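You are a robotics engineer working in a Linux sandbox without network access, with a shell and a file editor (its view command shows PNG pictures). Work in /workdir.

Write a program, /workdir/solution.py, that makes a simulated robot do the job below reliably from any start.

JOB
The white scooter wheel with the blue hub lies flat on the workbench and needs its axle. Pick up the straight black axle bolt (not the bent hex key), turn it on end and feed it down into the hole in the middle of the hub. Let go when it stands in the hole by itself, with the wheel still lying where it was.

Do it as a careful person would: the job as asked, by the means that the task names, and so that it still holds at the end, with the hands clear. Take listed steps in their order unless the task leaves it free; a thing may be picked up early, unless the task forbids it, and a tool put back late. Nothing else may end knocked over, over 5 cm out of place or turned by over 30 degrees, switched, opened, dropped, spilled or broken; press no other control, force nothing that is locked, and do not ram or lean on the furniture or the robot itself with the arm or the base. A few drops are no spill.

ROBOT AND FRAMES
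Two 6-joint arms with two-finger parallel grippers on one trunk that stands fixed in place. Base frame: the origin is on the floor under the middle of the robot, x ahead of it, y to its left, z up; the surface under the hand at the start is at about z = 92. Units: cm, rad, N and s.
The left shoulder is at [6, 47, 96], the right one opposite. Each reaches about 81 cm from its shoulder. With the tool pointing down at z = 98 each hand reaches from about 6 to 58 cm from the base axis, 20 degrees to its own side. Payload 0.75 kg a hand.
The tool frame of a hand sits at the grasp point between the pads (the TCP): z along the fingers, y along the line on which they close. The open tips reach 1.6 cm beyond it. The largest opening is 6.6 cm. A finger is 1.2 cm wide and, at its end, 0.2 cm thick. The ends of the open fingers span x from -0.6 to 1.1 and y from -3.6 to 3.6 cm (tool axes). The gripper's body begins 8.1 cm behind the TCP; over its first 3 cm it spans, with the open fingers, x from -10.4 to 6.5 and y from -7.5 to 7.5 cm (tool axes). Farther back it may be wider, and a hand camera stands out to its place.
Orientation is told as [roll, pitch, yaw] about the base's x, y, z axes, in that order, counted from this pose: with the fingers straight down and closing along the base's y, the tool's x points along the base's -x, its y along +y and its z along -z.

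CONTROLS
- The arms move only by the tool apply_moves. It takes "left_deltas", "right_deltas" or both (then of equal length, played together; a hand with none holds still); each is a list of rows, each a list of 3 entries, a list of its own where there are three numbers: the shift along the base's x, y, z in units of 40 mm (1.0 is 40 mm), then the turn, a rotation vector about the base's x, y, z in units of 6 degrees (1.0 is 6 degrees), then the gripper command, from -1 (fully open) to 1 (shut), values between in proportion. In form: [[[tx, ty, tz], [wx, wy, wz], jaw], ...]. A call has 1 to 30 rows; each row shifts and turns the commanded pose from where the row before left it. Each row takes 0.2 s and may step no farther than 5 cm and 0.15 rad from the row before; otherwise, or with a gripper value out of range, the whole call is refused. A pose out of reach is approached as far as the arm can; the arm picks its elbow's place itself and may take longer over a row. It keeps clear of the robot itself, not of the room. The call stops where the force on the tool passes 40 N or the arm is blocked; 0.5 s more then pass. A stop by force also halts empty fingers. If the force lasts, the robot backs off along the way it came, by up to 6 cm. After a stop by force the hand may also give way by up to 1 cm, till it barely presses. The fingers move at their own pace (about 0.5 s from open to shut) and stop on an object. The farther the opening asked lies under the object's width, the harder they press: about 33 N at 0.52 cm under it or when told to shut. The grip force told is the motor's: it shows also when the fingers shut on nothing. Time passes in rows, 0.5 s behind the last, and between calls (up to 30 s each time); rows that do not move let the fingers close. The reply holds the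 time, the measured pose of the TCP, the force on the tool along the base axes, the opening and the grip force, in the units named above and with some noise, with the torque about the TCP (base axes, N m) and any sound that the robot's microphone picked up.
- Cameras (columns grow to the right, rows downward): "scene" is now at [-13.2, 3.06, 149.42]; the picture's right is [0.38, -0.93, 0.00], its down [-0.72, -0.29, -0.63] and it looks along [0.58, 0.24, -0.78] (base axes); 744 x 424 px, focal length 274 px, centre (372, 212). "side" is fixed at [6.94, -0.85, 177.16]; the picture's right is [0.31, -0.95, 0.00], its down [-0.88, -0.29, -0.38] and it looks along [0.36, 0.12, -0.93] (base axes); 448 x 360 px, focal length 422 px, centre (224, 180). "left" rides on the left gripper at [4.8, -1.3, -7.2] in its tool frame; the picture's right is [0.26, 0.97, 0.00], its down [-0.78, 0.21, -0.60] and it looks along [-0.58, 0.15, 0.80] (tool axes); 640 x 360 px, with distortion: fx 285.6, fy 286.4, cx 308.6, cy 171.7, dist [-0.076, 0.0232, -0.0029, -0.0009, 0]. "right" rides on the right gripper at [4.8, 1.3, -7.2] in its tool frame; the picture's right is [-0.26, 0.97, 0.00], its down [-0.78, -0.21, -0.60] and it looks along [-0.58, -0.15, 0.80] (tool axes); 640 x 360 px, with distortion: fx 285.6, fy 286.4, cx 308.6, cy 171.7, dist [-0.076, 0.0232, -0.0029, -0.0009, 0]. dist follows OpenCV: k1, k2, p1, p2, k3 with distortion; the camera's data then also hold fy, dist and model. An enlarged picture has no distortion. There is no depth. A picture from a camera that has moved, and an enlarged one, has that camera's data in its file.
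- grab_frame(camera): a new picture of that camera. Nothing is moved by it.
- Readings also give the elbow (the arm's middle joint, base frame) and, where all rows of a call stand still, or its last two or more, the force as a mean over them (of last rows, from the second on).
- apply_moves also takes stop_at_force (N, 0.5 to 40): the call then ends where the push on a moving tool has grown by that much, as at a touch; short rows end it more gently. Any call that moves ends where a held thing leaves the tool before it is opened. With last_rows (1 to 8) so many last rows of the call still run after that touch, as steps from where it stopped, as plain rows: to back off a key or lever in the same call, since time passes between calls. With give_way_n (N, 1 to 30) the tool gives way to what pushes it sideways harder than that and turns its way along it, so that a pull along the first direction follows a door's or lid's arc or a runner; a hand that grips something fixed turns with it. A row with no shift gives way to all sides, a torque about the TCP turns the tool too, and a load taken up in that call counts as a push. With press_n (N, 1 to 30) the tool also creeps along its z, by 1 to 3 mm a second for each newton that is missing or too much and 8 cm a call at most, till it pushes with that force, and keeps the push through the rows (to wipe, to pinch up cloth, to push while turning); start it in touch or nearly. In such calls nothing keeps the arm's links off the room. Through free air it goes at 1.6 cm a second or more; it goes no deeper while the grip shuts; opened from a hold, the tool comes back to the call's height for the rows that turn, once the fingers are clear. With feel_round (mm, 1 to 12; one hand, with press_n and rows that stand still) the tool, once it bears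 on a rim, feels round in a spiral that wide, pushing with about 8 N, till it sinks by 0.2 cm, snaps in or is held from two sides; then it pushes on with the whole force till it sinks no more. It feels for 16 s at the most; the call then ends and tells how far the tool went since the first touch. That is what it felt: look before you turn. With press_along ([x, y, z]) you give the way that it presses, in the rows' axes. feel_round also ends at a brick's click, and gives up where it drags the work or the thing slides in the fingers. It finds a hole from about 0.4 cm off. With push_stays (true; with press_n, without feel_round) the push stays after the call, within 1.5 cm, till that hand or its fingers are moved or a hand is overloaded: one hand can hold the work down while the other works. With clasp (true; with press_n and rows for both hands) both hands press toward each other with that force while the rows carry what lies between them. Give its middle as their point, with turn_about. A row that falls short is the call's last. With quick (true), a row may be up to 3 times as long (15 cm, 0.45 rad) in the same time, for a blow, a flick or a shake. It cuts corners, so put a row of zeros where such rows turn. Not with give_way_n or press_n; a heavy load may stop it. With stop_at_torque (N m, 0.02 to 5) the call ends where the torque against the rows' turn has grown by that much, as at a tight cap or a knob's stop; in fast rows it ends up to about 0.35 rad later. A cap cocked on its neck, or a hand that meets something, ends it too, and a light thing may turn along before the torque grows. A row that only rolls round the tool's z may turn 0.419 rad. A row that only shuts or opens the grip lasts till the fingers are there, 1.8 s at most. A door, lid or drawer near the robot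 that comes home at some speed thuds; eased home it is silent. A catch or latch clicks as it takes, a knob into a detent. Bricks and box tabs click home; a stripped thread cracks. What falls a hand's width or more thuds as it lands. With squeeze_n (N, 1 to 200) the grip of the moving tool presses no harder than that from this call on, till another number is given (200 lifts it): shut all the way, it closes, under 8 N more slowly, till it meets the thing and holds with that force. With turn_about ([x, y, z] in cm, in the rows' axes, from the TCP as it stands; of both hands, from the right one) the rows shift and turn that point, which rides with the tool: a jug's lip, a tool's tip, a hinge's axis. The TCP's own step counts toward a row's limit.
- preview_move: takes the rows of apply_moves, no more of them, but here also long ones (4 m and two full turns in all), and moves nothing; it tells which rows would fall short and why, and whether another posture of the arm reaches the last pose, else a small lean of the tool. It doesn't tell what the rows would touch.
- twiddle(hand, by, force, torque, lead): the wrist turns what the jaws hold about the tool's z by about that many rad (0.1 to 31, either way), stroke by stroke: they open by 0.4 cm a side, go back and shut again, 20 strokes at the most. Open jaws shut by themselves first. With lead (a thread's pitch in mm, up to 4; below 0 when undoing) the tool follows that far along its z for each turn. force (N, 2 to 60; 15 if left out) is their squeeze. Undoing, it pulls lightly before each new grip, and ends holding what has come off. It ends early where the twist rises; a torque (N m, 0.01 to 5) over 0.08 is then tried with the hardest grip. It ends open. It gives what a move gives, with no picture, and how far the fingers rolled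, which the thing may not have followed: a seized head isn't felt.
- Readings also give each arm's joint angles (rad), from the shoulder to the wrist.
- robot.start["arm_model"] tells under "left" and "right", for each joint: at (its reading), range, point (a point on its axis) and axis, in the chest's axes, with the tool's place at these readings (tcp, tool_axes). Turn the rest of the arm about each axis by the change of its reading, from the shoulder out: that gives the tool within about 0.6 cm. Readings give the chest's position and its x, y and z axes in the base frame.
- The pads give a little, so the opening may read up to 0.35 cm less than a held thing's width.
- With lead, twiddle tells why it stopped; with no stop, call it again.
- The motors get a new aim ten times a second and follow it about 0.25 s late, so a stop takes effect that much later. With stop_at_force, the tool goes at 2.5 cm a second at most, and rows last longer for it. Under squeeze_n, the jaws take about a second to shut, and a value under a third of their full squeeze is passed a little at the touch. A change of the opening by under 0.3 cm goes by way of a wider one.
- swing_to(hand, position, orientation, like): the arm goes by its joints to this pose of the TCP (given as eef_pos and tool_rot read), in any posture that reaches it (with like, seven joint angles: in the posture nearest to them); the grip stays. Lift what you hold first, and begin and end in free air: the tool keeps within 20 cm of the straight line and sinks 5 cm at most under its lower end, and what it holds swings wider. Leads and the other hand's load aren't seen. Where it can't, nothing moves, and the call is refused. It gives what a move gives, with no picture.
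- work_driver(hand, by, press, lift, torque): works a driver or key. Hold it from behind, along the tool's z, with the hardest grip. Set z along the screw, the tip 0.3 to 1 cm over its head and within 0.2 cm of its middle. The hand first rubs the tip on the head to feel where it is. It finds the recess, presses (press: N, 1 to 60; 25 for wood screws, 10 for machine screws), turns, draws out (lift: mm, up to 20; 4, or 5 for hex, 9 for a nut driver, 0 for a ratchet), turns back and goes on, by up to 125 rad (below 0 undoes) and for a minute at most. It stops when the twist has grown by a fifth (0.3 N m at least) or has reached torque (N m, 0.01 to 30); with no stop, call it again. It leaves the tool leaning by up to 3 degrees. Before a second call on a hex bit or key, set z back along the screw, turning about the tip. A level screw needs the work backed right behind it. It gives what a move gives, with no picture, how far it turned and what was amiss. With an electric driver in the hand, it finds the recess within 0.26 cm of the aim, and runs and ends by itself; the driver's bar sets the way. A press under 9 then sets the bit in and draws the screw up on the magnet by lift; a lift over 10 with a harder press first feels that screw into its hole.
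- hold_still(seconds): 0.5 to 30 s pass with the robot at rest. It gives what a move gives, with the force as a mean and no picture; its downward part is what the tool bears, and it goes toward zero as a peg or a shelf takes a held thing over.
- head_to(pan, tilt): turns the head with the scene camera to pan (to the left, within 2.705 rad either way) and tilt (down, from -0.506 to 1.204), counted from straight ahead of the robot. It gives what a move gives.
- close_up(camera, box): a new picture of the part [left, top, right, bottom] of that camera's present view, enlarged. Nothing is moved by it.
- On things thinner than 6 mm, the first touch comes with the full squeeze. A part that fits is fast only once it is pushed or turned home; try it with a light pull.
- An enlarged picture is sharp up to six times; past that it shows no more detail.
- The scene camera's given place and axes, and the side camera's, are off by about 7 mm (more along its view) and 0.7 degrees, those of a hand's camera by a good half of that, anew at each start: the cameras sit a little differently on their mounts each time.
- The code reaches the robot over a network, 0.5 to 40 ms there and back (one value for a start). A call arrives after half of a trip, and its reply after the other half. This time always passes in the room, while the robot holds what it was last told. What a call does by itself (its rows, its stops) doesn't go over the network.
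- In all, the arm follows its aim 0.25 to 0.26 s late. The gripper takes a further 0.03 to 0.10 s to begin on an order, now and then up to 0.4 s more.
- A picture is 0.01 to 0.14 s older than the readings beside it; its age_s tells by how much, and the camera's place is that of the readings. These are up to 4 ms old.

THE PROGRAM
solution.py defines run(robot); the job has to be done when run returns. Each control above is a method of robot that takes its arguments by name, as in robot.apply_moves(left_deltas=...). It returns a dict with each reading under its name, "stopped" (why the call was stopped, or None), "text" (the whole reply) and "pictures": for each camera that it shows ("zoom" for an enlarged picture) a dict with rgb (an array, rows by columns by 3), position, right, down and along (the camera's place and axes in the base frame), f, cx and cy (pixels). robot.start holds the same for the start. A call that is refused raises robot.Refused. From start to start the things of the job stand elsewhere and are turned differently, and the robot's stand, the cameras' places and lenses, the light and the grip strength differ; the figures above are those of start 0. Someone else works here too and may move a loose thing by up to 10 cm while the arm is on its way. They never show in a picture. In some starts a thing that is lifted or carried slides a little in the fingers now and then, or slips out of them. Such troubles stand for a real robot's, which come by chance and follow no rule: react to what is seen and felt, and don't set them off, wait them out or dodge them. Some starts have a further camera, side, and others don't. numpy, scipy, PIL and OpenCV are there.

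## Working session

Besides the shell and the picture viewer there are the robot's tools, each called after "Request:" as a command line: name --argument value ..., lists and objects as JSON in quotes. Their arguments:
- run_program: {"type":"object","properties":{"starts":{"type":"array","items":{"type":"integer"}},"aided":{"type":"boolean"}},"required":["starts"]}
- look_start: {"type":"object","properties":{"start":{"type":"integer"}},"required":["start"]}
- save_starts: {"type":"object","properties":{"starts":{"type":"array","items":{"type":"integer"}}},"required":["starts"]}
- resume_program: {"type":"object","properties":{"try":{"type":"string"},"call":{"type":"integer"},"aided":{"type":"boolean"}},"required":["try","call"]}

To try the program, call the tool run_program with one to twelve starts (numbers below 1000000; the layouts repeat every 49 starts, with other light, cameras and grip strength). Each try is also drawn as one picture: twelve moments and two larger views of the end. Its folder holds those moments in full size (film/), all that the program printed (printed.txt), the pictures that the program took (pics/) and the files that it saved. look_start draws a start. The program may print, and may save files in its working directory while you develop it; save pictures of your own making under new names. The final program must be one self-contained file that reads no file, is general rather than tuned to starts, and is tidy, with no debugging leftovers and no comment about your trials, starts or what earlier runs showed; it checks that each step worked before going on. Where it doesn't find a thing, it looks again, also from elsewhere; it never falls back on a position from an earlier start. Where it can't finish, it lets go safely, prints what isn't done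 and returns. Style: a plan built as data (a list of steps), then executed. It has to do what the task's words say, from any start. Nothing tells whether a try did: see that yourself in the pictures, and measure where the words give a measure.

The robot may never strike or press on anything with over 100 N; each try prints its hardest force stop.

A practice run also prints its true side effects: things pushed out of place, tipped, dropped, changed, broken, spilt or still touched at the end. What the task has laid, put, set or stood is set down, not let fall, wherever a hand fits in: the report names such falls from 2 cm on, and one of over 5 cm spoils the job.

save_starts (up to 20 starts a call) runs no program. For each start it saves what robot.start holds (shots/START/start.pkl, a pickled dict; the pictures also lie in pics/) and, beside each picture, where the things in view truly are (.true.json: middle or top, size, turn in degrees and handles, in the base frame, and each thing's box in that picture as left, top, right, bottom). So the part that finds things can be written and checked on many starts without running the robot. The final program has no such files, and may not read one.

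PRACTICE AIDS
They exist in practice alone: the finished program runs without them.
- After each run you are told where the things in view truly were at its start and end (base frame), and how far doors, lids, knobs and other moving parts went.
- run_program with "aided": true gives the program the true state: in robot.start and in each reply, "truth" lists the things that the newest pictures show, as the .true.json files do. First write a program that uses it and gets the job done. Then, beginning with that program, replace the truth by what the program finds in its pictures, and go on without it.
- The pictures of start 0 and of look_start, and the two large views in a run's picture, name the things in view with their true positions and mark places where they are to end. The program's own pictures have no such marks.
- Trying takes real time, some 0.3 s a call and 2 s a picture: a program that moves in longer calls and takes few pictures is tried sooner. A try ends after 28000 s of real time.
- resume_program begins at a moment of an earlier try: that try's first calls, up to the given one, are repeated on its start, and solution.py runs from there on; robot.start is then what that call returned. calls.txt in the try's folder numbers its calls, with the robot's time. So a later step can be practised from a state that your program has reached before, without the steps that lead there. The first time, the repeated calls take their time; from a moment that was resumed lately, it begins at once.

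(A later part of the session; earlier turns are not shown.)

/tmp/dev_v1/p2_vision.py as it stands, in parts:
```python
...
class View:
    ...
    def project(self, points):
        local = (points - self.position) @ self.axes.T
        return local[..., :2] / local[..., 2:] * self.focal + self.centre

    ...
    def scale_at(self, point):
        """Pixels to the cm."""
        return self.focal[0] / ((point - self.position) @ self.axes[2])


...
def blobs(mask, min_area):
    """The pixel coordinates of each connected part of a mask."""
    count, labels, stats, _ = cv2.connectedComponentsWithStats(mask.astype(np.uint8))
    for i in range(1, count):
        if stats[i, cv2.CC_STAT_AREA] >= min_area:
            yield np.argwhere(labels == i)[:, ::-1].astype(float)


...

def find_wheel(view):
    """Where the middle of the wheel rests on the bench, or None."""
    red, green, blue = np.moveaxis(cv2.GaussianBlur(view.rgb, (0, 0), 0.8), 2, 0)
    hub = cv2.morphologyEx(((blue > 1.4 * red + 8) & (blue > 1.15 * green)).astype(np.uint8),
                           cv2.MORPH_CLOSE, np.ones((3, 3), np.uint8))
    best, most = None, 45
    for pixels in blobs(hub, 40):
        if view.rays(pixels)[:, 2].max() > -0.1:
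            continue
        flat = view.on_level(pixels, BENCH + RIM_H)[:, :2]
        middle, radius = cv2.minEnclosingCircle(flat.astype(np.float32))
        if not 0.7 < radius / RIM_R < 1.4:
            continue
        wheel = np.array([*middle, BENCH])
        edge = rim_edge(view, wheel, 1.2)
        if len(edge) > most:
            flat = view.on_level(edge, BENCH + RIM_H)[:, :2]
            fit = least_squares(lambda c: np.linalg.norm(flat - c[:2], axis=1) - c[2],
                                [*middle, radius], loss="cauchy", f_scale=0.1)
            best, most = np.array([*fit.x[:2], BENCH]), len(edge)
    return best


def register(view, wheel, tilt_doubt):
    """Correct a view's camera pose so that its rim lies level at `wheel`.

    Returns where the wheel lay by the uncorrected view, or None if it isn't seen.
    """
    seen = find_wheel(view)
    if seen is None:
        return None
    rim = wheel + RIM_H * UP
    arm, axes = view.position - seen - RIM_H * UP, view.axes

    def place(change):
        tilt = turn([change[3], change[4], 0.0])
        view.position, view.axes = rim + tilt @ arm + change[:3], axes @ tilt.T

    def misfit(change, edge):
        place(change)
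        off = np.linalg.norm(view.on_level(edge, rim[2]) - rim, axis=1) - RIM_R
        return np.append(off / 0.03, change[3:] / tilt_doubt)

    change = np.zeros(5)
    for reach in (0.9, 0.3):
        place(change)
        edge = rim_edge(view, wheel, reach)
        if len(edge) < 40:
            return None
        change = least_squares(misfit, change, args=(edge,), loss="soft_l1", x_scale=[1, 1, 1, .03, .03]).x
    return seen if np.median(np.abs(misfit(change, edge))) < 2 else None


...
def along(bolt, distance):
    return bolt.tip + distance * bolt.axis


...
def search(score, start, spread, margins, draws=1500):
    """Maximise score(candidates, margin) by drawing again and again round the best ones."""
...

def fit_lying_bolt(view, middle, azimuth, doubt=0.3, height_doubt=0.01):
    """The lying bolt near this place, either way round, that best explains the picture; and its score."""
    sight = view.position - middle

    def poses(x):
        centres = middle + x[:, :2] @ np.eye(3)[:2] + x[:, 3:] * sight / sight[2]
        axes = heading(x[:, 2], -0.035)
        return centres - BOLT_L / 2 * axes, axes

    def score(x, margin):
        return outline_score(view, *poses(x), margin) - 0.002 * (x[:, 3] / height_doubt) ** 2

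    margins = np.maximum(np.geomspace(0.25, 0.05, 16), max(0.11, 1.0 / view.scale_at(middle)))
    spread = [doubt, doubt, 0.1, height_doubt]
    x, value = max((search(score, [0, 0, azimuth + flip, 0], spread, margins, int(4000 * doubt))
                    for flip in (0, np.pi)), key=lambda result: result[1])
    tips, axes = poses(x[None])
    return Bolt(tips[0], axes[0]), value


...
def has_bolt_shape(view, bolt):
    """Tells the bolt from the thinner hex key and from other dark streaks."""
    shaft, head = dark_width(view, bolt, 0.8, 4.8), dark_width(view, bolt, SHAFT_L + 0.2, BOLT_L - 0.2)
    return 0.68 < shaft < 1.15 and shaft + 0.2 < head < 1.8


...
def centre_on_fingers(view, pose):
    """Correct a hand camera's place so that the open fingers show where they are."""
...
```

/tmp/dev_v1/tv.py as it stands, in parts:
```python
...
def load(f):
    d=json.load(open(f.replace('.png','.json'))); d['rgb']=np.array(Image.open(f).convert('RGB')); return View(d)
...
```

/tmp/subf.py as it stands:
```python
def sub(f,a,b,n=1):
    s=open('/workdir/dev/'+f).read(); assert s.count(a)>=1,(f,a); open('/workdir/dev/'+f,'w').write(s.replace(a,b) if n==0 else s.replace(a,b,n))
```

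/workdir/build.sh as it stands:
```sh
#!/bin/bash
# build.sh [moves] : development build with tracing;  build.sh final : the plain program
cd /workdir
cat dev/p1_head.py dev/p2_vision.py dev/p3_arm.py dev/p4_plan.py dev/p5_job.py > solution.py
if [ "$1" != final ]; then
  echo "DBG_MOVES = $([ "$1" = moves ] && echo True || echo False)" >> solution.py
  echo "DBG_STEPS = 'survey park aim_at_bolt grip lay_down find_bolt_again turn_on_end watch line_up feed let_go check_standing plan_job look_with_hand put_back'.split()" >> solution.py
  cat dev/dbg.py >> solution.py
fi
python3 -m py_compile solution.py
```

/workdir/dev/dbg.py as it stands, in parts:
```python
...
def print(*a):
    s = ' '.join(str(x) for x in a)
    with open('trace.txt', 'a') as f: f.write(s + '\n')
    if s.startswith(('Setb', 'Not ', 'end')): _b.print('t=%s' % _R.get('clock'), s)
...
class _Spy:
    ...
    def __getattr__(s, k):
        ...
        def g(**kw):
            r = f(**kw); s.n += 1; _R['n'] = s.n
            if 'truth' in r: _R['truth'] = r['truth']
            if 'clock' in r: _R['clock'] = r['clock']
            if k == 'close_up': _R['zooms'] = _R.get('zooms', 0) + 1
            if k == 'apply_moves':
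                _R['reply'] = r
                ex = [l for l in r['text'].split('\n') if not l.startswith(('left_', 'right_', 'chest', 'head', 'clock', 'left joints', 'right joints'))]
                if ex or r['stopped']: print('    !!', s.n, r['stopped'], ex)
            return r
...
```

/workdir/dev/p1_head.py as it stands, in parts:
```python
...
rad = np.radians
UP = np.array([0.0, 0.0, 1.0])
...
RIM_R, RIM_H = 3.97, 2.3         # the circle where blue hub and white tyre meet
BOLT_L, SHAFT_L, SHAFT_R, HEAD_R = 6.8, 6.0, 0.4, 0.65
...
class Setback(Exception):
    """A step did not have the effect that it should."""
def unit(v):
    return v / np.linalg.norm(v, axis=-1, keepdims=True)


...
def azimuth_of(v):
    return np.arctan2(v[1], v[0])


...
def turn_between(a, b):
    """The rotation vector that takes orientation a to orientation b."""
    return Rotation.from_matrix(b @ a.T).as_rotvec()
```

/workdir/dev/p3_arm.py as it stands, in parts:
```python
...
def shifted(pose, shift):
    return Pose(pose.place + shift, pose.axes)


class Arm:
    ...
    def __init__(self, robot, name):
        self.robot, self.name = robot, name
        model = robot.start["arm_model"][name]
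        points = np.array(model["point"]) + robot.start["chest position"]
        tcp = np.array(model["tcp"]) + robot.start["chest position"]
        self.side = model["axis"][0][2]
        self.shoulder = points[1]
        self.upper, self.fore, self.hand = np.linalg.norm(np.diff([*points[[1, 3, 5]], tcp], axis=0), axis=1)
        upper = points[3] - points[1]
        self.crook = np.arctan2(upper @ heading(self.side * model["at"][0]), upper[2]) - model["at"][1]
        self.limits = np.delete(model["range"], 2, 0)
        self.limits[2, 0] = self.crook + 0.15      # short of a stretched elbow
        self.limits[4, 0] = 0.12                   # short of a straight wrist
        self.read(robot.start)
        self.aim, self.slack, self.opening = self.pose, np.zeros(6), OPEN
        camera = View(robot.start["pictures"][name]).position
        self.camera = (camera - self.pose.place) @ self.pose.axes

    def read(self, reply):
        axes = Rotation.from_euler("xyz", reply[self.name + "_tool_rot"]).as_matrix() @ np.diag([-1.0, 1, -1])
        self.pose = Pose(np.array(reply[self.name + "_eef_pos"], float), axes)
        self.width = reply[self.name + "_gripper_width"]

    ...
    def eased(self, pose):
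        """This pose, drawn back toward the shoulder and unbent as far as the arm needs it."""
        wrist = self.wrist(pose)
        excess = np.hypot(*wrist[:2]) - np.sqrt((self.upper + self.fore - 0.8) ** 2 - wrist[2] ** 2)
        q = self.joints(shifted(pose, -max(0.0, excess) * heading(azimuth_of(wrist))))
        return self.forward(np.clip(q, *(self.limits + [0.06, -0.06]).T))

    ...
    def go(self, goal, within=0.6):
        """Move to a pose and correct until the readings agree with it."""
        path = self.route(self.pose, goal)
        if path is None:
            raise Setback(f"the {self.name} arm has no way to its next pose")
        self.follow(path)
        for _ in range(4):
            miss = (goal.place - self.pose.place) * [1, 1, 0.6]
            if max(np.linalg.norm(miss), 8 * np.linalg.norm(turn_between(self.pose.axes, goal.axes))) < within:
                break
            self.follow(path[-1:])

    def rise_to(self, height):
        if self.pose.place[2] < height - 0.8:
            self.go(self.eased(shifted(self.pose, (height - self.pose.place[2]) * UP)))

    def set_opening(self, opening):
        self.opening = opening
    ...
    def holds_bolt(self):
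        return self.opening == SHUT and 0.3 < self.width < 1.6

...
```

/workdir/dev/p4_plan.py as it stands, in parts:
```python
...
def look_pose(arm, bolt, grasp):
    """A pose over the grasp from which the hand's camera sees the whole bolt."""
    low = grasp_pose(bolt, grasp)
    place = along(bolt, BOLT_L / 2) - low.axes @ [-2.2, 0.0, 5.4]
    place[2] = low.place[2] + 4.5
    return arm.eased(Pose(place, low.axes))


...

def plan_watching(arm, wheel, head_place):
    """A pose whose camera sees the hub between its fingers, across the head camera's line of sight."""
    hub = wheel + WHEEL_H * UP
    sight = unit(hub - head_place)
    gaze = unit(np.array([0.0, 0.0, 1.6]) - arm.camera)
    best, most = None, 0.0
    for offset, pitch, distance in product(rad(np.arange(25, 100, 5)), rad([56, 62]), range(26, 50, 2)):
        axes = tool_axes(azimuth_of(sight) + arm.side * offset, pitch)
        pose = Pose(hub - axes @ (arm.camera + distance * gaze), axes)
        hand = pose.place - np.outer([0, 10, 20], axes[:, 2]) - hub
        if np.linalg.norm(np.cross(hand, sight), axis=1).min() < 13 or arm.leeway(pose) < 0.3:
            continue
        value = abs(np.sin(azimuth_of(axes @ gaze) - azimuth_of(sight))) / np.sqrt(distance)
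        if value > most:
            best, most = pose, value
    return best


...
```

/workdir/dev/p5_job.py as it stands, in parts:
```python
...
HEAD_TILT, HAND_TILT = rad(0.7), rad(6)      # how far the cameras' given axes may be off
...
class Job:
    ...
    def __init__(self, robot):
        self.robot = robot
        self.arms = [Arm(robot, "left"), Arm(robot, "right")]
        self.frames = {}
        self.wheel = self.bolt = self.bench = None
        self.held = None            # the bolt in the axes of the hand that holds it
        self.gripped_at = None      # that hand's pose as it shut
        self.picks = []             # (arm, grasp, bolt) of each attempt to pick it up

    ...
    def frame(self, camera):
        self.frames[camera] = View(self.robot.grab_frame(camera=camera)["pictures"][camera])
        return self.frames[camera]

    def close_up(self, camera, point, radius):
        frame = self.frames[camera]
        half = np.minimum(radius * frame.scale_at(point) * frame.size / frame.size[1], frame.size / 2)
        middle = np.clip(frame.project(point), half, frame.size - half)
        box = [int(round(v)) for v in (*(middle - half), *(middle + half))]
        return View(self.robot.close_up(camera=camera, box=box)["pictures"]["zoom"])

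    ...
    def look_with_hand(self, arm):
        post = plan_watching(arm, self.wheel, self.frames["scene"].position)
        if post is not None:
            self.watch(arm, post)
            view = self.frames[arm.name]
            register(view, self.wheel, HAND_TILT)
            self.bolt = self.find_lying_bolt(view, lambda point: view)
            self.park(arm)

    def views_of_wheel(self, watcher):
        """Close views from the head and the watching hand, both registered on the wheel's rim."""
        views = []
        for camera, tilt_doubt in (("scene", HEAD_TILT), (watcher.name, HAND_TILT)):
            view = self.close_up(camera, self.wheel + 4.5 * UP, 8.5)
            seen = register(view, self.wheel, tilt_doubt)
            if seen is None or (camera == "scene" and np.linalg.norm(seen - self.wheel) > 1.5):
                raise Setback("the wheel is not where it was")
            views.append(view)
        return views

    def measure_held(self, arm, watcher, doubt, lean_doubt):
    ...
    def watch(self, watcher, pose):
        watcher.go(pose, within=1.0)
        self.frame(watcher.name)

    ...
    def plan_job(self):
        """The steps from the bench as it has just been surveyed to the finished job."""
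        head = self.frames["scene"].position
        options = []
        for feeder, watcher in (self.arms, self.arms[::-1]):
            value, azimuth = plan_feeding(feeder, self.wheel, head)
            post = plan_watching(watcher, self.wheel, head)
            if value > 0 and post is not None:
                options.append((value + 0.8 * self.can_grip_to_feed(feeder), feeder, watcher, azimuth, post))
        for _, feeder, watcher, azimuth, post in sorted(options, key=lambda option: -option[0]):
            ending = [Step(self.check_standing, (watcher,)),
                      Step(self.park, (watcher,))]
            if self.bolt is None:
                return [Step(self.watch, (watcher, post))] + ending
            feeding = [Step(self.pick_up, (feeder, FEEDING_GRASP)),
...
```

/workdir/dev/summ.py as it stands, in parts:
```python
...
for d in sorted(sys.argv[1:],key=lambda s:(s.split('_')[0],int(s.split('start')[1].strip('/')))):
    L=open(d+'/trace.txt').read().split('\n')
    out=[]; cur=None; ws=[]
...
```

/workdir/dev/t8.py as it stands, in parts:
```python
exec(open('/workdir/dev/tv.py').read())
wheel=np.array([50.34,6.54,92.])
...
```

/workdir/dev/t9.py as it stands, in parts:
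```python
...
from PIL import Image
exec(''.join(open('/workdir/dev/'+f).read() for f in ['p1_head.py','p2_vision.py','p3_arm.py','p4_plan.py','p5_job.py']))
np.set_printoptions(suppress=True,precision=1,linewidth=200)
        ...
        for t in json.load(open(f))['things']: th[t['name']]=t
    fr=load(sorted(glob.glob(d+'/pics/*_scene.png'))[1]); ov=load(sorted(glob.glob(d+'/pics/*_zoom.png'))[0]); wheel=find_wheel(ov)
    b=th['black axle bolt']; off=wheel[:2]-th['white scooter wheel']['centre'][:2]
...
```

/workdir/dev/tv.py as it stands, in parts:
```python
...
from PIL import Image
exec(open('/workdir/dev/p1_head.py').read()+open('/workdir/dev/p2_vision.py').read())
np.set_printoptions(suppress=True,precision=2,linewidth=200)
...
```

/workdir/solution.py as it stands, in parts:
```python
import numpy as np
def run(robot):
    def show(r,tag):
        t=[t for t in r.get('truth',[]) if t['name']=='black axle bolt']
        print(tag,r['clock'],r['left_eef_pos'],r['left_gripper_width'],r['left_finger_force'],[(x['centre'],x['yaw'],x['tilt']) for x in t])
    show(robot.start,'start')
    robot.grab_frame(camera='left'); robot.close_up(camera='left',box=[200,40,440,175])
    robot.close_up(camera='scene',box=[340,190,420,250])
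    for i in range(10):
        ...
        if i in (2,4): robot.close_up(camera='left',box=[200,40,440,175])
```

```bash
cd /workdir && cat > /tmp/patch.py <<'EOF'
from subf import sub
sub('p2_vision.py','''def find_wheel(view):
    """Where the middle of the wheel rests on the bench, or None."""
    red, green, blue = np.moveaxis(cv2.GaussianBlur(view.rgb, (0, 0), 0.8), 2, 0)
    hub = cv2.morphologyEx(((blue > 1.4 * red + 8) & (blue > 1.15 * green)).astype(np.uint8),
                           cv2.MORPH_CLOSE, np.ones((3, 3), np.uint8))
    best, most = None, 45
    for pixels in blobs(hub, 40):
''','''def blue_patches(view):
    red, green, blue = np.moveaxis(cv2.GaussianBlur(view.rgb, (0, 0), 0.8), 2, 0)
    mask = ((blue > 1.4 * red + 8) & (blue > 1.15 * green)).astype(np.uint8)
    return blobs(cv2.morphologyEx(mask, cv2.MORPH_CLOSE, np.ones((3, 3), np.uint8)), 40)


def find_wheel(view):
    """Where the middle of the wheel rests on the bench, or None."""
    best, most = None, 45
    for pixels in blue_patches(view):
''')
sub('p2_vision.py','''def register(view, wheel, tilt_doubt):
''','''def turn_to_hub(view, wheel):
    """Roughly correct a hand camera's axes, so that the hub shows where it is known to lie."""
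    expected = unit(wheel + RIM_H * UP - view.position)
    rays = unit(view.rays(np.vstack([np.empty((0, 2)), *blue_patches(view)])))
    near = rays[rays @ expected > np.cos(rad(20))]
    if len(near):
        view.axes = Rotation.align_vectors([expected], [near.mean(0)])[0].apply(view.axes)


def register(view, wheel, tilt_doubt):
''')
sub('p2_vision.py','''def fit_lying_bolt(view, middle, azimuth, doubt=0.3, height_doubt=0.01):
    """The lying bolt near this place, either way round, that best explains the picture; and its score."""
''','''def fit_lying_bolt(view, middle, azimuth, doubt=0.3, height_doubt=0.01, flips=(0, np.pi)):
    """The lying bolt near this place that best explains the picture; and its score."""
''')
sub('p2_vision.py','for flip in (0, np.pi)), key','for flip in flips), key')
sub('p3_arm.py','self.fore - 0.8) ** 2','self.fore - 1.6) ** 2')
sub('p3_arm.py','0.3 < self.width < 1.6','0.42 < self.width < 1.6')
sub('p4_plan.py','''def plan_watching(arm, wheel, head_place):
    """A pose whose camera sees the hub between its fingers, across the head camera's line of sight."""
''','''def plan_watching(arm, wheel, head_place, used):
    """A pose whose camera sees the hub between its fingers, across the head camera's line of sight,
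    and if it can be, away from the poses already used."""
''')
sub('p4_plan.py','''        if value > most:
            best, most = pose, value
''','''        value /= 1 + sum(np.linalg.norm(pose.place - old.place) < 3.5 for old in used)
        if value > most:
            best, most = pose, value
''')
sub('p5_job.py','''        self.picks = []  ''','''        self.posts = []             # the poses from which a hand has looked at the wheel
        self.picks = []  ''')
sub('p5_job.py','''self.frames["scene"].position)
        if post''','''self.frames["scene"].position, self.posts)
        if post''')
sub('p5_job.py','plan_watching(watcher, self.wheel, head)','plan_watching(watcher, self.wheel, head, self.posts)')
sub('p5_job.py','''        watcher.go(pose, within=1.0)
''','''        self.posts.append(pose)
        watcher.go(pose, within=1.0)
''')
sub('p5_job.py','''            register(view, self.wheel, HAND_TILT)
''','''            turn_to_hub(view, self.wheel)
            register(view, self.wheel, HAND_TILT)
''')
sub('p5_job.py','''        views = []
        for camera, tilt_doubt in (("scene", HEAD_TILT), (watcher.name, HAND_TILT)):
            view = self.close_up(camera, self.wheel + 4.5 * UP, 8.5)
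            seen = register(view, self.wheel, tilt_doubt)
            if seen is None or (camera == "scene" and np.linalg.norm(seen - self.wheel) > 1.5):
                raise Setback("the wheel is not where it was")
            views.append(view)
        return views
''','''        head, hand = (self.close_up(camera, self.wheel + 4.5 * UP, 8.5) for camera in ("scene", watcher.name))
        seen = register(head, self.wheel, HEAD_TILT)
        if seen is None or np.linalg.norm(seen - self.wheel) > 1.5:
            raise Setback("the wheel is not where it was")
        turn_to_hub(hand, self.wheel)
        if register(hand, self.wheel, HAND_TILT) is None:
            raise Setback("the watching hand does not see the wheel")
        return head, hand
''')
sub('p5_job.py','''        for _ in range(4):
            expected = self.bolt
            arm.go(look_pose(arm, expected, grasp))
            view = self.frame(arm.name)
            centre_on_fingers(view, arm.pose)
            self.bolt, value = fit_lying_bolt(view, along(expected, BOLT_L / 2), azimuth_of(expected.axis), 1.4, 0.8)
            if value < 0.42 or self.bolt.axis @ expected.axis < 0.9:
                break
            if np.linalg.norm(self.bolt.tip - expected.tip) < 1.2 and has_bolt_shape(view, self.bolt):
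                return
''','''        surveyed = self.bolt
        arm.go(arm.eased(shifted(look_pose(arm, surveyed, grasp), 4.0 * UP)), within=3.0)
        # At the first look an end may be out of the picture, so that head and tip can't be told apart.
        for flips in [(0,)] + 3 * [(0, np.pi)]:
            expected = self.bolt
            arm.go(look_pose(arm, expected, grasp))
            view = self.frame(arm.name)
            centre_on_fingers(view, arm.pose)
            self.bolt, value = fit_lying_bolt(view, along(expected, BOLT_L / 2), azimuth_of(expected.axis),
                                              1.4, 0.8, flips)
            if value < 0.3 or self.bolt.axis @ surveyed.axis < 0.9 or np.linalg.norm(self.bolt.tip - surveyed.tip) > 5.5:
                break
            if value > 0.42 and np.linalg.norm(self.bolt.tip - expected.tip) < 1.2:
                return
''')
sub('dbg.py',"""                ex = [l for l in r['text'].split('\\n') if not l.startswith(('left_',""","""                ex = [l for l in r['text'].split('\\n') if not l.startswith(('stops so far', 'left_',""")
EOF
python3 /tmp/patch.py && cat > /tmp/a.py <<'EOF'
exec(open('/workdir/dev/tv.py').read())
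import re
# hand close-ups: registration with and without the rough turn
rows=[]
for d in sorted(glob.glob('/workdir/runs/01[0-3]_start*')):
    if not glob.glob(d+'/trace.txt'): continue
    m=re.search(r'register \[(.*?)\]',open(d+'/trace.txt').read())
    if not m: continue
    wheel=np.array(m[1].split(),float)
    fs=[f for f in sorted(glob.glob(d+'/pics/*_zoom.png')) if json.load(open(f.replace('.png','.json')))['position'][2]<130]
    out=[]
    for f in fs[:1]+fs[-2:]:
        a,b=load(f),load(f); ax=b.axes.copy(); turn_to_hub(b,wheel); ang=np.degrees(np.linalg.norm(turn_between(ax.T,b.axes.T)))
        ra,rb=register(a,wheel,rad(6)),register(b,wheel,rad(6))
        pts=wheel+np.array([[0,0,0],[0,0,3.3],[0,0,7]]); dpx=np.linalg.norm(a.project(pts)-b.project(pts),axis=1)/a.scale_at(wheel)
        out.append('%d%d %.0f %.2f'%(ra is not None,rb is not None,ang,dpx.max()))
    print(d.split('/')[-1][4:],out)
EOF
python3 /tmp/a.py; python3 - <<'EOF'
import re,glob,numpy as np
D=[]
for f in glob.glob('/workdir/runs/01[0-3]_start*/trace.txt'):
    last=None; first=False
    for l in open(f):
        m=re.search(r'fit_lying_bolt.*tip \[(.*?)\].*\) (\S+) \| true \(\(\[(.*?)\]',l)
        if 'aim_at_bolt' in l: first=True; base=last
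        elif m:
            last=(np.array(m[1].split(),float),np.array(m[3].split(','),float),float(m[2]))
            if first and np.linalg.norm(last[1]-base[1])<0.5: D.append((round(np.linalg.norm(last[0]-base[0]),1),last[2]))
            first=False
print(sorted(D)[-15:], sorted(x[1] for x in D)[:8])
EOF
```

```text
start10 ['11 1 0.00', '11 1 0.01', '11 1 0.00']
start11 ['11 3 0.00', '11 3 0.00', '11 3 0.00']
start12 ['11 6 0.00', '11 6 0.00', '11 6 0.00']
start13 ['11 1 0.00', '11 2 0.00', '11 1 0.00']
start14 ['11 2 0.00', '11 2 0.00', '11 2 0.01']
start15 ['11 2 0.00', '11 2 0.00', '11 2 0.00']
start16 ['11 4 0.00', '11 4 0.00', '11 3 0.00']
start17 ['11 3 0.00', '11 3 0.00', '11 3 0.00']
start18 ['11 2 0.00', '11 2 0.00', '11 2 0.00']
start19 ['11 4 0.01', '11 4 0.00', '11 4 0.01']
start5 ['11 3 0.00', '11 3 0.00', '11 3 0.00']
start9 ['11 4 0.00', '11 4 0.00', '11 3 0.01']
start20 ['11 6 0.00', '11 6 0.00', '11 6 0.00']
start21 ['11 4 0.00', '11 4 0.00', '11 4 0.01']
start22 ['11 3 0.00', '11 3 0.01', '11 3 0.01']
start23 ['11 3 0.00', '11 3 0.00', '11 3 0.00']
start24 ['11 4 0.00', '11 4 0.01', '11 4 0.00']
start25 ['11 3 0.00', '11 3 0.00', '11 3 0.00']
start26 ['11 3 0.00', '11 3 0.01', '11 3 0.00']
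start27 ['11 3 0.00', '11 3 0.00', '11 3 0.00']
start28 ['11 7 0.00', '11 7 0.00', '11 7 0.00']
start29 ['11 2 0.01', '11 2 0.00', '11 1 0.00']
start49 ['11 5 0.00', '11 5 0.00', '11 5 0.00']
start50 ['11 5 0.00', '11 5 0.00', '11 5 0.00']
start51 ['11 3 0.00', '11 3 0.00', '11 3 0.01']
start52 ['11 4 0.00', '11 4 0.00', '11 4 0.00']
start53 ['11 0 0.00', '11 0 0.00', '11 0 0.00']
start54 ['01 6 3.33', '01 6 3.30', '01 6 3.34']
start55 ['11 4 0.00', '11 4 0.00', '11 4 0.01']
start56 ['11 2 0.00', '11 2 0.00', '11 2 0.01']
start57 ['11 1 0.00', '11 1 0.00', '11 1 0.00']
start58 ['11 1 0.00', '11 1 0.00', '11 1 0.00']
start59 ['11 2 0.00', '11 2 0.00', '11 2 0.00']
start60 ['11 2 0.01', '11 2 0.00', '11 2 0.01']
start61 ['11 5 0.00', '11 5 0.00', '11 5 0.00']
start62 ['11 5 0.00', '11 5 0.00', '11 5 0.00']
[(np.float64(1.8), 0.66), (np.float64(1.8), 0.73), (np.float64(1.8), 0.73), (np.float64(1.8), 0.73), (np.float64(1.8), 0.74), (np.float64(2.0), 0.78), (np.float64(2.1), 0.67), (np.float64(2.2), 0.69), (np.float64(2.3), 0.71), (np.float64(2.7), 0.61), (np.float64(2.7), 0.8), (np.float64(2.9), 0.75), (np.float64(13.3), 0.52), (np.float64(13.7), 0.44), (np.float64(51.8), 0.47)] [0.44, 0.46, 0.47, 0.52, 0.56, 0.57, 0.58, 0.59]
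```

```bash
cd /workdir && ./build.sh moves
```

```text
(no output)
```

Request:
run_program --starts '[52,54,63,64,65,66,67,68,69,70,71,72]' --aided true

```text
start 52: the program ran to its end; ended at 229 s after 181 calls; force stops 0; side effects: none; picture: runs/015_start52/film.png
truly, at the start (base frame, cm): black axle bolt middle [49.8, -3.8, 92.6], turned 52.0 degrees; white scooter wheel middle [55.0, 22.0, 93.2], turned -90.0 degrees; 5 mm hex key middle [62.0, 12.0, 92.2], turned -80.0 degrees; sponge middle [61.0, -17.0, 93.6]; sanding block middle [65.0, -3.0, 93.5], turned -5.0 degrees
truly, at the end (base frame, cm): black axle bolt middle [54.6, 21.9, 95.4], turned 110.0 degrees; white scooter wheel middle [55.0, 22.0, 93.2], turned -90.0 degrees; red wheel bearing middle [61.5, 45.3, 92.3], turned -90.0 degrees; red wheel bearing middle [61.5, 48.9, 92.3], turned -90.0 degrees; red wheel bearing middle [61.5, 52.5, 92.3], turned -90.0 degrees
truly, parts that move: heat gun switch slides from 0 (shut) to 14 (open) mm: -0 at the start, -0 to -0 on the way, -0 at the end; roller drum turns from 0 (shut) to 360 (open) degrees: -0.2 at the start, -0.2 to -0.2 on the way, -0.2 at the end; parts scale tare button slides from 0 (shut) to 2 (open) mm: -0 at the start, -0 to -0 on the way, -0 at the end
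t=16.1 Setback: the bolt is not where it was.
t=30.7 Setback: the bolt is not where it was.
t=46.8 Setback: the bolt is not where it was.
t=108.2 Setback: the bolt is not where it was.
t=229.2 end 181 229.2 (([54.6, 21.9, 95.4], 110.0, 88), [55.0, 22.0, 93.2])

start 54: the program ran to its end; ended at 85 s after 76 calls; force stops 0; side effects: none; picture: runs/015_start54/film.png
truly, at the start (base frame, cm): black axle bolt middle [42.6, -4.4, 92.6], turned 33.0 degrees; white scooter wheel middle [50.0, 12.0, 93.2], turned -90.0 degrees; sponge middle [56.0, -27.0, 93.6]; 5 mm hex key middle [57.0, 2.0, 92.2], turned -80.0 degrees; red wheel bearing middle [56.5, 35.3, 92.3], turned -90.0 degrees; sanding block middle [60.0, -13.0, 93.5], turned -5.0 degrees; red wheel bearing middle [56.5, 38.9, 92.3], turned -90.0 degrees; red wheel bearing middle [56.5, 42.5, 92.3], turned -90.0 degrees; parts scale tare button middle [55.4, 50.5, 93.9], slid to -0.0 (shut 0.0, open 0.2)
truly, at the end (base frame, cm): black axle bolt middle [49.9, 11.9, 95.4], turned -107.0 degrees; white scooter wheel middle [50.0, 12.0, 93.2], turned -90.0 degrees; parts scale tare button middle [55.4, 50.5, 93.9], slid to -0.0 (shut 0.0, open 0.2); red wheel bearing middle [56.5, 38.9, 92.3], turned -90.0 degrees; red wheel bearing middle [56.5, 42.5, 92.3], turned -90.0 degrees; red wheel bearing middle [56.5, 35.3, 92.3], turned -90.0 degrees; sponge middle [56.0, -27.0, 93.6]; heat gun switch middle [62.6, -50.2, 97.2], slid to -0.0 (shut 0.0, open 1.4)
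truly, parts that move: parts scale tare button slides from 0 (shut) to 2 (open) mm: -0 at the start, -0 to -0 on the way, -0 at the end; heat gun switch slides from 0 (shut) to 14 (open) mm: -0 at the start, -0 to -0 on the way, -0 at the end; roller drum turns from 0 (shut) to 360 (open) degrees: -0.2 at the start, -0.2 to -0.2 on the way, -0.2 at the end
t=85.2 end 76 85.2 (([49.9, 11.9, 95.4], -107.0, 88), [50.0, 12.0, 93.2])

start 63: the program ran to its end; ended at 125 s after 109 calls; force stops 0; side effects: none; picture: runs/015_start63/film.png
truly, at the start (base frame, cm): black axle bolt middle [48.3, -28.0, 92.6], turned -139.0 degrees; white scooter wheel middle [50.0, -3.0, 93.2], turned -90.0 degrees; ultrasonic bath power button middle [53.7, 55.5, 94.6], slid to -0.0 (shut 0.0, open 0.2); ultrasonic bath timer knob middle [53.1, 61.6, 95.2], turned to 0.0 degrees (shut 0.0, open 270.0); parts scale tare button middle [55.4, 35.5, 93.9], slid to -0.0 (shut 0.0, open 0.2); bath lid middle [62.7, 65.0, 111.6], turned -90.0 degrees; sponge middle [56.0, -42.0, 93.6]; sanding block middle [60.0, -28.0, 93.5], turned -5.0 degrees; red wheel bearing middle [56.5, 27.5, 92.3], turned -90.0 degrees; ultrasonic bath middle [62.7, 65.0, 101.0], turned -90.0 degrees; 5 mm hex key middle [57.0, -13.0, 92.2], turned -80.0 degrees; parts scale middle [64.0, 41.0, 92.9], turned -90.0 degrees; red wheel bearing middle [56.5, 23.9, 92.3], turned -90.0 degrees; red wheel bearing middle [56.5, 20.3, 92.3], turned -90.0 degrees
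truly, at the end (base frame, cm): black axle bolt middle [49.8, -3.0, 95.4], turned -121.0 degrees; white scooter wheel middle [50.0, -3.0, 93.2], turned -90.0 degrees; parts scale tare button middle [55.4, 35.5, 93.9], slid to -0.0 (shut 0.0, open 0.2); sponge middle [56.0, -42.0, 93.6]; red wheel bearing middle [56.5, 27.5, 92.3], turned -90.0 degrees; red wheel bearing middle [56.5, 23.9, 92.3], turned -90.0 degrees; sanding block middle [60.0, -28.0, 93.5], turned -5.0 degrees; red wheel bearing middle [56.5, 20.3, 92.3], turned -90.0 degrees; bath lid middle [62.7, 65.0, 111.6], turned -90.0 degrees; parts scale middle [64.0, 41.0, 92.9], turned -90.0 degrees
truly, parts that move: ultrasonic bath power button slides from 0 (shut) to 2 (open) mm: -0 at the start, -0 to -0 on the way, -0 at the end; ultrasonic bath timer knob turns from 0 (shut) to 270 (open) degrees: 0 at the start, 0 to 0 on the way, 0 at the end; parts scale tare button slides from 0 (shut) to 2 (open) mm: -0 at the start, -0 to -0 on the way, -0 at the end; roller drum turns from 0 (shut) to 360 (open) degrees: -0.2 at the start, -0.2 to -0.2 on the way, -0.2 at the end
t=13.1 Setback: the bolt is not where it was.
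t=124.5 end 109 124.5 (([49.8, -3.0, 95.4], -121.0, 88), [50.0, -3.0, 93.2])

start 64: the program ran to its end; ended at 138 s after 132 calls; force stops 0; side effects: none; picture: runs/015_start64/film.png
truly, at the start (base frame, cm): black axle bolt middle [47.6, -19.6, 92.6], turned 167.0 degrees; white scooter wheel middle [50.0, -3.0, 93.2], turned -90.0 degrees; ultrasonic bath power button middle [53.7, 55.5, 94.6], slid to -0.0 (shut 0.0, open 0.2); ultrasonic bath timer knob middle [53.1, 61.6, 95.2], turned to 0.0 degrees (shut 0.0, open 270.0); bath lid middle [62.7, 65.0, 111.6], turned -90.0 degrees; parts scale middle [64.0, 41.0, 92.9], turned -90.0 degrees; ultrasonic bath middle [62.7, 65.0, 101.0], turned -90.0 degrees; red wheel bearing middle [56.5, 27.5, 92.3], turned -90.0 degrees; sponge middle [56.0, -42.0, 93.6]; sanding block middle [60.0, -28.0, 93.5], turned -5.0 degrees; 5 mm hex key middle [57.0, -13.0, 92.2], turned -80.0 degrees; red wheel bearing middle [56.5, 20.3, 92.3], turned -90.0 degrees
truly, at the end (base frame, cm): black axle bolt middle [50.0, -3.0, 95.4], turned 122.0 degrees; white scooter wheel middle [50.0, -3.0, 93.2], turned -90.0 degrees; sponge middle [56.0, -42.0, 93.6]; parts scale tare button middle [55.4, 35.5, 93.9], slid to -0.0 (shut 0.0, open 0.2); ultrasonic bath power button middle [53.7, 55.5, 94.6], slid to -0.0 (shut 0.0, open 0.2); ultrasonic bath timer knob middle [53.1, 61.6, 95.2], turned to 0.0 degrees (shut 0.0, open 270.0); red wheel bearing middle [56.5, 27.5, 92.3], turned -90.0 degrees; red wheel bearing middle [56.5, 23.9, 92.3], turned -90.0 degrees; sanding block middle [60.0, -28.0, 93.5], turned -5.0 degrees; red wheel bearing middle [56.5, 20.3, 92.3], turned -90.0 degrees
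truly, parts that move: ultrasonic bath power button slides from 0 (shut) to 2 (open) mm: -0 at the start, -0 to -0 on the way, -0 at the end; ultrasonic bath timer knob turns from 0 (shut) to 270 (open) degrees: 0 at the start, 0 to 0 on the way, 0 at the end; parts scale tare button slides from 0 (shut) to 2 (open) mm: -0 at the start, -0 to -0 on the way, -0 at the end; roller drum turns from 0 (shut) to 360 (open) degrees: -0.2 at the start, -0.2 to -0.2 on the way, -0.2 at the end
t=138.4 end 132 138.4 (([50.0, -3.0, 95.4], 122.0, 88), [50.0, -3.0, 93.2])

start 65: the program ran to its end; ended at 120 s after 103 calls; force stops 0; side effects: none; picture: runs/015_start65/film.png
truly, at the start (base frame, cm): black axle bolt middle [39.4, 8.1, 92.6], turned -149.0 degrees; white scooter wheel middle [50.0, 7.0, 93.2], turned -90.0 degrees; red wheel bearing middle [56.5, 30.3, 92.3], turned -90.0 degrees; 5 mm hex key middle [57.0, -3.0, 92.2], turned -80.0 degrees; red wheel bearing middle [56.5, 33.9, 92.3], turned -90.0 degrees; red wheel bearing middle [56.5, 37.5, 92.3], turned -90.0 degrees; sanding block middle [60.0, -18.0, 93.5], turned -5.0 degrees; parts scale tare button middle [55.4, 45.5, 93.9], slid to -0.0 (shut 0.0, open 0.2); sponge middle [56.0, -32.0, 93.6]
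truly, at the end (base frame, cm): black axle bolt middle [49.9, 7.2, 95.4], turned 127.0 degrees; white scooter wheel middle [50.0, 7.0, 93.2], turned -90.0 degrees; parts scale tare button middle [55.4, 45.5, 93.9], slid to -0.0 (shut 0.0, open 0.2); sponge middle [56.0, -32.0, 93.6]; red wheel bearing middle [56.5, 37.5, 92.3], turned -90.0 degrees; red wheel bearing middle [56.5, 33.9, 92.3], turned -90.0 degrees; red wheel bearing middle [56.5, 30.3, 92.3], turned -90.0 degrees; ultrasonic bath power button middle [53.7, 65.5, 94.6], slid to -0.0 (shut 0.0, open 0.2); heat gun switch middle [62.6, -55.2, 97.2], slid to -0.0 (shut 0.0, open 1.4)
truly, parts that move: parts scale tare button slides from 0 (shut) to 2 (open) mm: -0 at the start, -0 to -0 on the way, -0 at the end; ultrasonic bath power button slides from 0 (shut) to 2 (open) mm: -0 at the start, -0 to -0 on the way, -0 at the end; heat gun switch slides from 0 (shut) to 14 (open) mm: -0 at the start, -0 to -0 on the way, -0 at the end; roller drum turns from 0 (shut) to 360 (open) degrees: -0.2 at the start, -0.2 to -0.2 on the way, -0.2 at the end
t=15.3 Setback: the bolt is not where it was.
t=120.3 end 103 120.3 (([49.9, 7.2, 95.4], 127.0, 88), [50.0, 7.0, 93.2])

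start 66: the program ran to its end; ended at 118 s after 102 calls; force stops 0; side effects: none; picture: runs/015_start66/film.png
truly, at the start (base frame, cm): black axle bolt middle [44.1, -5.8, 92.6], turned 30.0 degrees; white scooter wheel middle [50.0, 17.0, 93.2], turned -90.0 degrees; 5 mm hex key middle [57.0, 7.0, 92.2], turned -80.0 degrees; sanding block middle [60.0, -8.0, 93.5], turned -5.0 degrees; sponge middle [56.0, -22.0, 93.6]; red wheel bearing middle [56.5, 40.3, 92.3], turned -90.0 degrees; red wheel bearing middle [56.5, 43.9, 92.3], turned -90.0 degrees; red wheel bearing middle [56.5, 47.5, 92.3], turned -90.0 degrees
truly, at the end (base frame, cm): black axle bolt middle [49.9, 17.0, 95.4], turned 142.0 degrees; white scooter wheel middle [50.0, 17.0, 93.2], turned -90.0 degrees; red wheel bearing middle [56.5, 40.3, 92.3], turned -90.0 degrees; red wheel bearing middle [56.5, 43.9, 92.3], turned -90.0 degrees; red wheel bearing middle [56.5, 47.5, 92.3], turned -90.0 degrees; parts scale tare button middle [55.4, 55.5, 93.9], slid to -0.0 (shut 0.0, open 0.2); heat gun switch middle [62.6, -45.2, 97.2], slid to -0.0 (shut 0.0, open 1.4); sponge middle [56.0, -22.0, 93.6]
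truly, parts that move: heat gun switch slides from 0 (shut) to 14 (open) mm: -0 at the start, -0 to -0 on the way, -0 at the end; roller drum turns from 0 (shut) to 360 (open) degrees: -0.2 at the start, -0.2 to -0.2 on the way, -0.2 at the end; parts scale tare button slides from 0 (shut) to 2 (open) mm: -0 at the start, -0 to -0 on the way, -0 at the end
t=118.0 end 102 118.0 (([49.9, 17.0, 95.4], 142.0, 88), [50.0, 17.0, 93.2])

start 67: the program ran to its end; ended at 197 s after 160 calls; force stops 0; side effects: none; picture: runs/015_start67/film.png
truly, at the start (base frame, cm): black axle bolt middle [42.7, -2.2, 92.6], turned -177.0 degrees; white scooter wheel middle [55.0, 12.0, 93.2], turned -90.0 degrees; 5 mm hex key middle [62.0, 2.0, 92.2], turned -80.0 degrees; sanding block middle [65.0, -13.0, 93.5], turned -5.0 degrees; sponge middle [61.0, -27.0, 93.6]
truly, at the end (base frame, cm): black axle bolt middle [55.0, 12.2, 95.4], turned 74.0 degrees; white scooter wheel middle [55.0, 12.0, 93.2], turned -90.0 degrees; parts scale tare button middle [60.4, 50.5, 93.9], slid to -0.0 (shut 0.0, open 0.2); red wheel bearing middle [61.5, 38.9, 92.3], turned -90.0 degrees; red wheel bearing middle [61.5, 42.5, 92.3], turned -90.0 degrees; red wheel bearing middle [61.5, 35.3, 92.3], turned -90.0 degrees; sponge middle [61.0, -27.0, 93.6]
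truly, parts that move: parts scale tare button slides from 0 (shut) to 2 (open) mm: -0 at the start, -0 to -0 on the way, -0 at the end; roller drum turns from 0 (shut) to 360 (open) degrees: -0.2 at the start, -0.2 to -0.2 on the way, -0.2 at the end
t=32.9 Setback: the bolt is not between the fingers.
t=121.3 Setback: the left arm's move ended early: stopped in row 3 (left hand): the held thing left the tool; the commanded pose is now the measured one.
t=197.0 end 160 197.0 (([55.0, 12.2, 95.4], 74.0, 88), [55.0, 12.0, 93.2])

start 68: the program ran to its end; ended at 114 s after 94 calls; force stops 0; side effects: none; picture: runs/015_start68/film.png
truly, at the start (base frame, cm): black axle bolt middle [47.4, -23.3, 92.6], turned -75.0 degrees; white scooter wheel middle [55.0, 2.0, 93.2], turned -90.0 degrees; parts scale tare button middle [60.4, 40.5, 93.9], slid to -0.0 (shut 0.0, open 0.2); ultrasonic bath power button middle [58.7, 60.5, 94.6], slid to -0.0 (shut 0.0, open 0.2); ultrasonic bath timer knob middle [58.1, 66.6, 95.2], turned to 0.0 degrees (shut 0.0, open 270.0); red wheel bearing middle [61.5, 32.5, 92.3], turned -90.0 degrees; red wheel bearing middle [61.5, 28.9, 92.3], turned -90.0 degrees; parts scale middle [69.0, 46.0, 92.9], turned -90.0 degrees; bath lid middle [67.7, 70.0, 111.6], turned -90.0 degrees; red wheel bearing middle [61.5, 25.3, 92.3], turned -90.0 degrees; ultrasonic bath middle [67.7, 70.0, 101.0], turned -90.0 degrees; 5 mm hex key middle [62.0, -8.0, 92.2], turned -80.0 degrees; sponge middle [61.0, -37.0, 93.6]; sanding block middle [65.0, -23.0, 93.5], turned -5.0 degrees
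truly, at the end (base frame, cm): black axle bolt middle [54.9, 1.9, 95.4], turned -92.0 degrees; white scooter wheel middle [55.0, 2.0, 93.2], turned -90.0 degrees; parts scale tare button middle [60.4, 40.5, 93.9], slid to -0.0 (shut 0.0, open 0.2); sponge middle [61.0, -37.0, 93.6]; red wheel bearing middle [61.5, 32.5, 92.3], turned -90.0 degrees; red wheel bearing middle [61.5, 28.9, 92.3], turned -90.0 degrees
truly, parts that move: parts scale tare button slides from 0 (shut) to 2 (open) mm: -0 at the start, -0 to -0 on the way, -0 at the end; ultrasonic bath power button slides from 0 (shut) to 2 (open) mm: -0 at the start, -0 to -0 on the way, -0 at the end; ultrasonic bath timer knob turns from 0 (shut) to 270 (open) degrees: 0 at the start, 0 to 0 on the way, 0 at the end; heat gun switch slides from 0 (shut) to 14 (open) mm: -0 at the start, -0 to -0 on the way, -0 at the end; roller drum turns from 0 (shut) to 360 (open) degrees: -0.2 at the start, -0.2 to -0.2 on the way, -0.2 at the end
t=13.4 Setback: the bolt is not where it was.
t=40.6 Setback: the bolt is not between the fingers.
t=113.9 end 94 113.9 (([54.9, 1.9, 95.4], -92.0, 88), [55.0, 2.0, 93.2])

start 69: the program ran to its end; ended at 74 s after 62 calls; force stops 0; side effects: none; picture: runs/015_start69/film.png
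truly, at the start (base frame, cm): black axle bolt middle [40.4, -1.8, 92.6], turned 111.0 degrees; white scooter wheel middle [50.0, 7.0, 93.2], turned -90.0 degrees; 5 mm hex key middle [57.0, -3.0, 92.2], turned -80.0 degrees; sanding block middle [60.0, -18.0, 93.5], turned -5.0 degrees; sponge middle [56.0, -32.0, 93.6]; red wheel bearing middle [56.5, 30.3, 92.3], turned -90.0 degrees; red wheel bearing middle [56.5, 33.9, 92.3], turned -90.0 degrees
truly, at the end (base frame, cm): black axle bolt middle [50.0, 6.9, 95.4], turned -96.0 degrees; white scooter wheel middle [50.0, 7.0, 93.2], turned -90.0 degrees; red wheel bearing middle [56.5, 37.5, 92.3], turned -90.0 degrees; sponge middle [56.0, -32.0, 93.6]; red wheel bearing middle [56.5, 33.9, 92.3], turned -90.0 degrees; red wheel bearing middle [56.5, 30.3, 92.3], turned -90.0 degrees; heat gun switch middle [62.6, -55.2, 97.2], slid to -0.0 (shut 0.0, open 1.4)
truly, parts that move: ultrasonic bath power button slides from 0 (shut) to 2 (open) mm: -0 at the start, -0 to -0 on the way, -0 at the end; parts scale tare button slides from 0 (shut) to 2 (open) mm: -0 at the start, -0 to -0 on the way, -0 at the end; roller drum turns from 0 (shut) to 360 (open) degrees: -0.2 at the start, -0.2 to -0.2 on the way, -0.2 at the end; heat gun switch slides from 0 (shut) to 14 (open) mm: -0 at the start, -0 to -0 on the way, -0 at the end
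t=73.9 end 62 73.9 (([50.0, 6.9, 95.4], -96.0, 88), [50.0, 7.0, 93.2])

start 70: the program ran to its end; ended at 80 s after 68 calls; force stops 0; side effects: none; picture: runs/015_start70/film.png
truly, at the start (base frame, cm): black axle bolt middle [51.4, -10.7, 92.6], turned 79.0 degrees; white scooter wheel middle [50.0, 7.0, 93.2], turned -90.0 degrees; 5 mm hex key middle [57.0, -3.0, 92.2], turned -80.0 degrees; sanding block middle [60.0, -18.0, 93.5], turned -5.0 degrees; sponge middle [56.0, -32.0, 93.6]; red wheel bearing middle [56.5, 30.3, 92.3], turned -90.0 degrees; red wheel bearing middle [56.5, 33.9, 92.3], turned -90.0 degrees
truly, at the end (base frame, cm): black axle bolt middle [50.1, 6.9, 95.4], turned -98.0 degrees; white scooter wheel middle [50.0, 7.0, 93.2], turned -90.0 degrees; parts scale tare button middle [55.4, 45.5, 93.9], slid to -0.0 (shut 0.0, open 0.2); red wheel bearing middle [56.5, 37.5, 92.3], turned -90.0 degrees; sponge middle [56.0, -32.0, 93.6]; red wheel bearing middle [56.5, 33.9, 92.3], turned -90.0 degrees; red wheel bearing middle [56.5, 30.3, 92.3], turned -90.0 degrees; heat gun switch middle [62.6, -55.2, 97.2], slid to -0.0 (shut 0.0, open 1.4)
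truly, parts that move: parts scale tare button slides from 0 (shut) to 2 (open) mm: -0 at the start, -0 to -0 on the way, -0 at the end; heat gun switch slides from 0 (shut) to 14 (open) mm: -0 at the start, -0 to -0 on the way, -0 at the end; roller drum turns from 0 (shut) to 360 (open) degrees: -0.2 at the start, -0.2 to -0.2 on the way, -0.2 at the end
t=79.5 end 68 79.5 (([50.1, 6.9, 95.4], -98.0, 88), [50.0, 7.0, 93.2])

start 71: the program ran to its end; ended at 138 s after 111 calls; force stops 0; side effects: none; picture: runs/015_start71/film.png
truly, at the start (base frame, cm): black axle bolt middle [36.8, -7.0, 92.6], turned -53.0 degrees; white scooter wheel middle [50.0, 7.0, 93.2], turned -90.0 degrees; 5 mm hex key middle [57.0, -3.0, 92.2], turned -80.0 degrees; sanding block middle [60.0, -18.0, 93.5], turned -5.0 degrees; sponge middle [56.0, -32.0, 93.6]; red wheel bearing middle [56.5, 30.3, 92.3], turned -90.0 degrees; red wheel bearing middle [56.5, 33.9, 92.3], turned -90.0 degrees
truly, at the end (base frame, cm): black axle bolt middle [50.0, 7.1, 95.4], turned 127.0 degrees; white scooter wheel middle [50.0, 7.0, 93.2], turned -90.0 degrees; parts scale tare button middle [55.4, 45.5, 93.9], slid to -0.0 (shut 0.0, open 0.2); sponge middle [56.0, -32.0, 93.6]; red wheel bearing middle [56.5, 37.5, 92.3], turned -90.0 degrees; red wheel bearing middle [56.5, 33.9, 92.3], turned -90.0 degrees; red wheel bearing middle [56.5, 30.3, 92.3], turned -90.0 degrees; ultrasonic bath power button middle [53.7, 65.5, 94.6], slid to -0.0 (shut 0.0, open 0.2); heat gun switch middle [62.6, -55.2, 97.2], slid to -0.0 (shut 0.0, open 1.4)
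truly, parts that move: heat gun switch slides from 0 (shut) to 14 (open) mm: -0 at the start, -0 to -0 on the way, -0 at the end; parts scale tare button slides from 0 (shut) to 2 (open) mm: -0 at the start, -0 to -0 on the way, -0 at the end; roller drum turns from 0 (shut) to 360 (open) degrees: -0.2 at the start, -0.2 to -0.2 on the way, -0.2 at the end; ultrasonic bath power button slides from 0 (shut) to 2 (open) mm: -0 at the start, -0 to -0 on the way, -0 at the end
t=16.6 Setback: the bolt is not where it was.
t=138.4 end 111 138.4 (([50.0, 7.1, 95.4], 127.0, 88), [50.0, 7.0, 93.2])

start 72: the program ran to its end; ended at 85 s after 75 calls; force stops 0; side effects: none; picture: runs/015_start72/film.png
truly, at the start (base frame, cm): black axle bolt middle [35.5, 2.3, 92.6], turned -148.0 degrees; white scooter wheel middle [50.0, 22.0, 93.2], turned -90.0 degrees; heat gun switch middle [62.6, -40.2, 97.2], slid to -0.0 (shut 0.0, open 1.4); 5 mm hex key middle [57.0, 12.0, 92.2], turned -80.0 degrees; heat gun cord middle [64.6, -57.2, 93.0]; heat gun middle [63.8, -33.5, 95.1], turned -90.0 degrees; red wheel bearing middle [56.5, 45.3, 92.3], turned -90.0 degrees
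truly, at the end (base frame, cm): black axle bolt middle [49.9, 22.0, 95.4], turned 85.0 degrees; white scooter wheel middle [50.0, 22.0, 93.2], turned -90.0 degrees; red wheel bearing middle [56.5, 45.3, 92.3], turned -90.0 degrees; red wheel bearing middle [56.5, 48.9, 92.3], turned -90.0 degrees; red wheel bearing middle [56.5, 52.5, 92.3], turned -90.0 degrees; heat gun switch middle [62.6, -40.2, 97.2], slid to -0.0 (shut 0.0, open 1.4); parts scale tare button middle [55.4, 60.5, 93.9], slid to -0.0 (shut 0.0, open 0.2); sponge middle [56.0, -17.0, 93.6]
truly, parts that move: heat gun switch slides from 0 (shut) to 14 (open) mm: -0 at the start, -0 to -0 on the way, -0 at the end; parts scale tare button slides from 0 (shut) to 2 (open) mm: -0 at the start, -0 to -0 on the way, -0 at the end; roller drum turns from 0 (shut) to 360 (open) degrees: -0.2 at the start, -0.2 to -0.2 on the way, -0.2 at the end
t=15.2 Setback: the bolt is not where it was.
t=85.2 end 75 85.2 (([49.9, 22.0, 95.4], 85.0, 88), [50.0, 22.0, 93.2])
```

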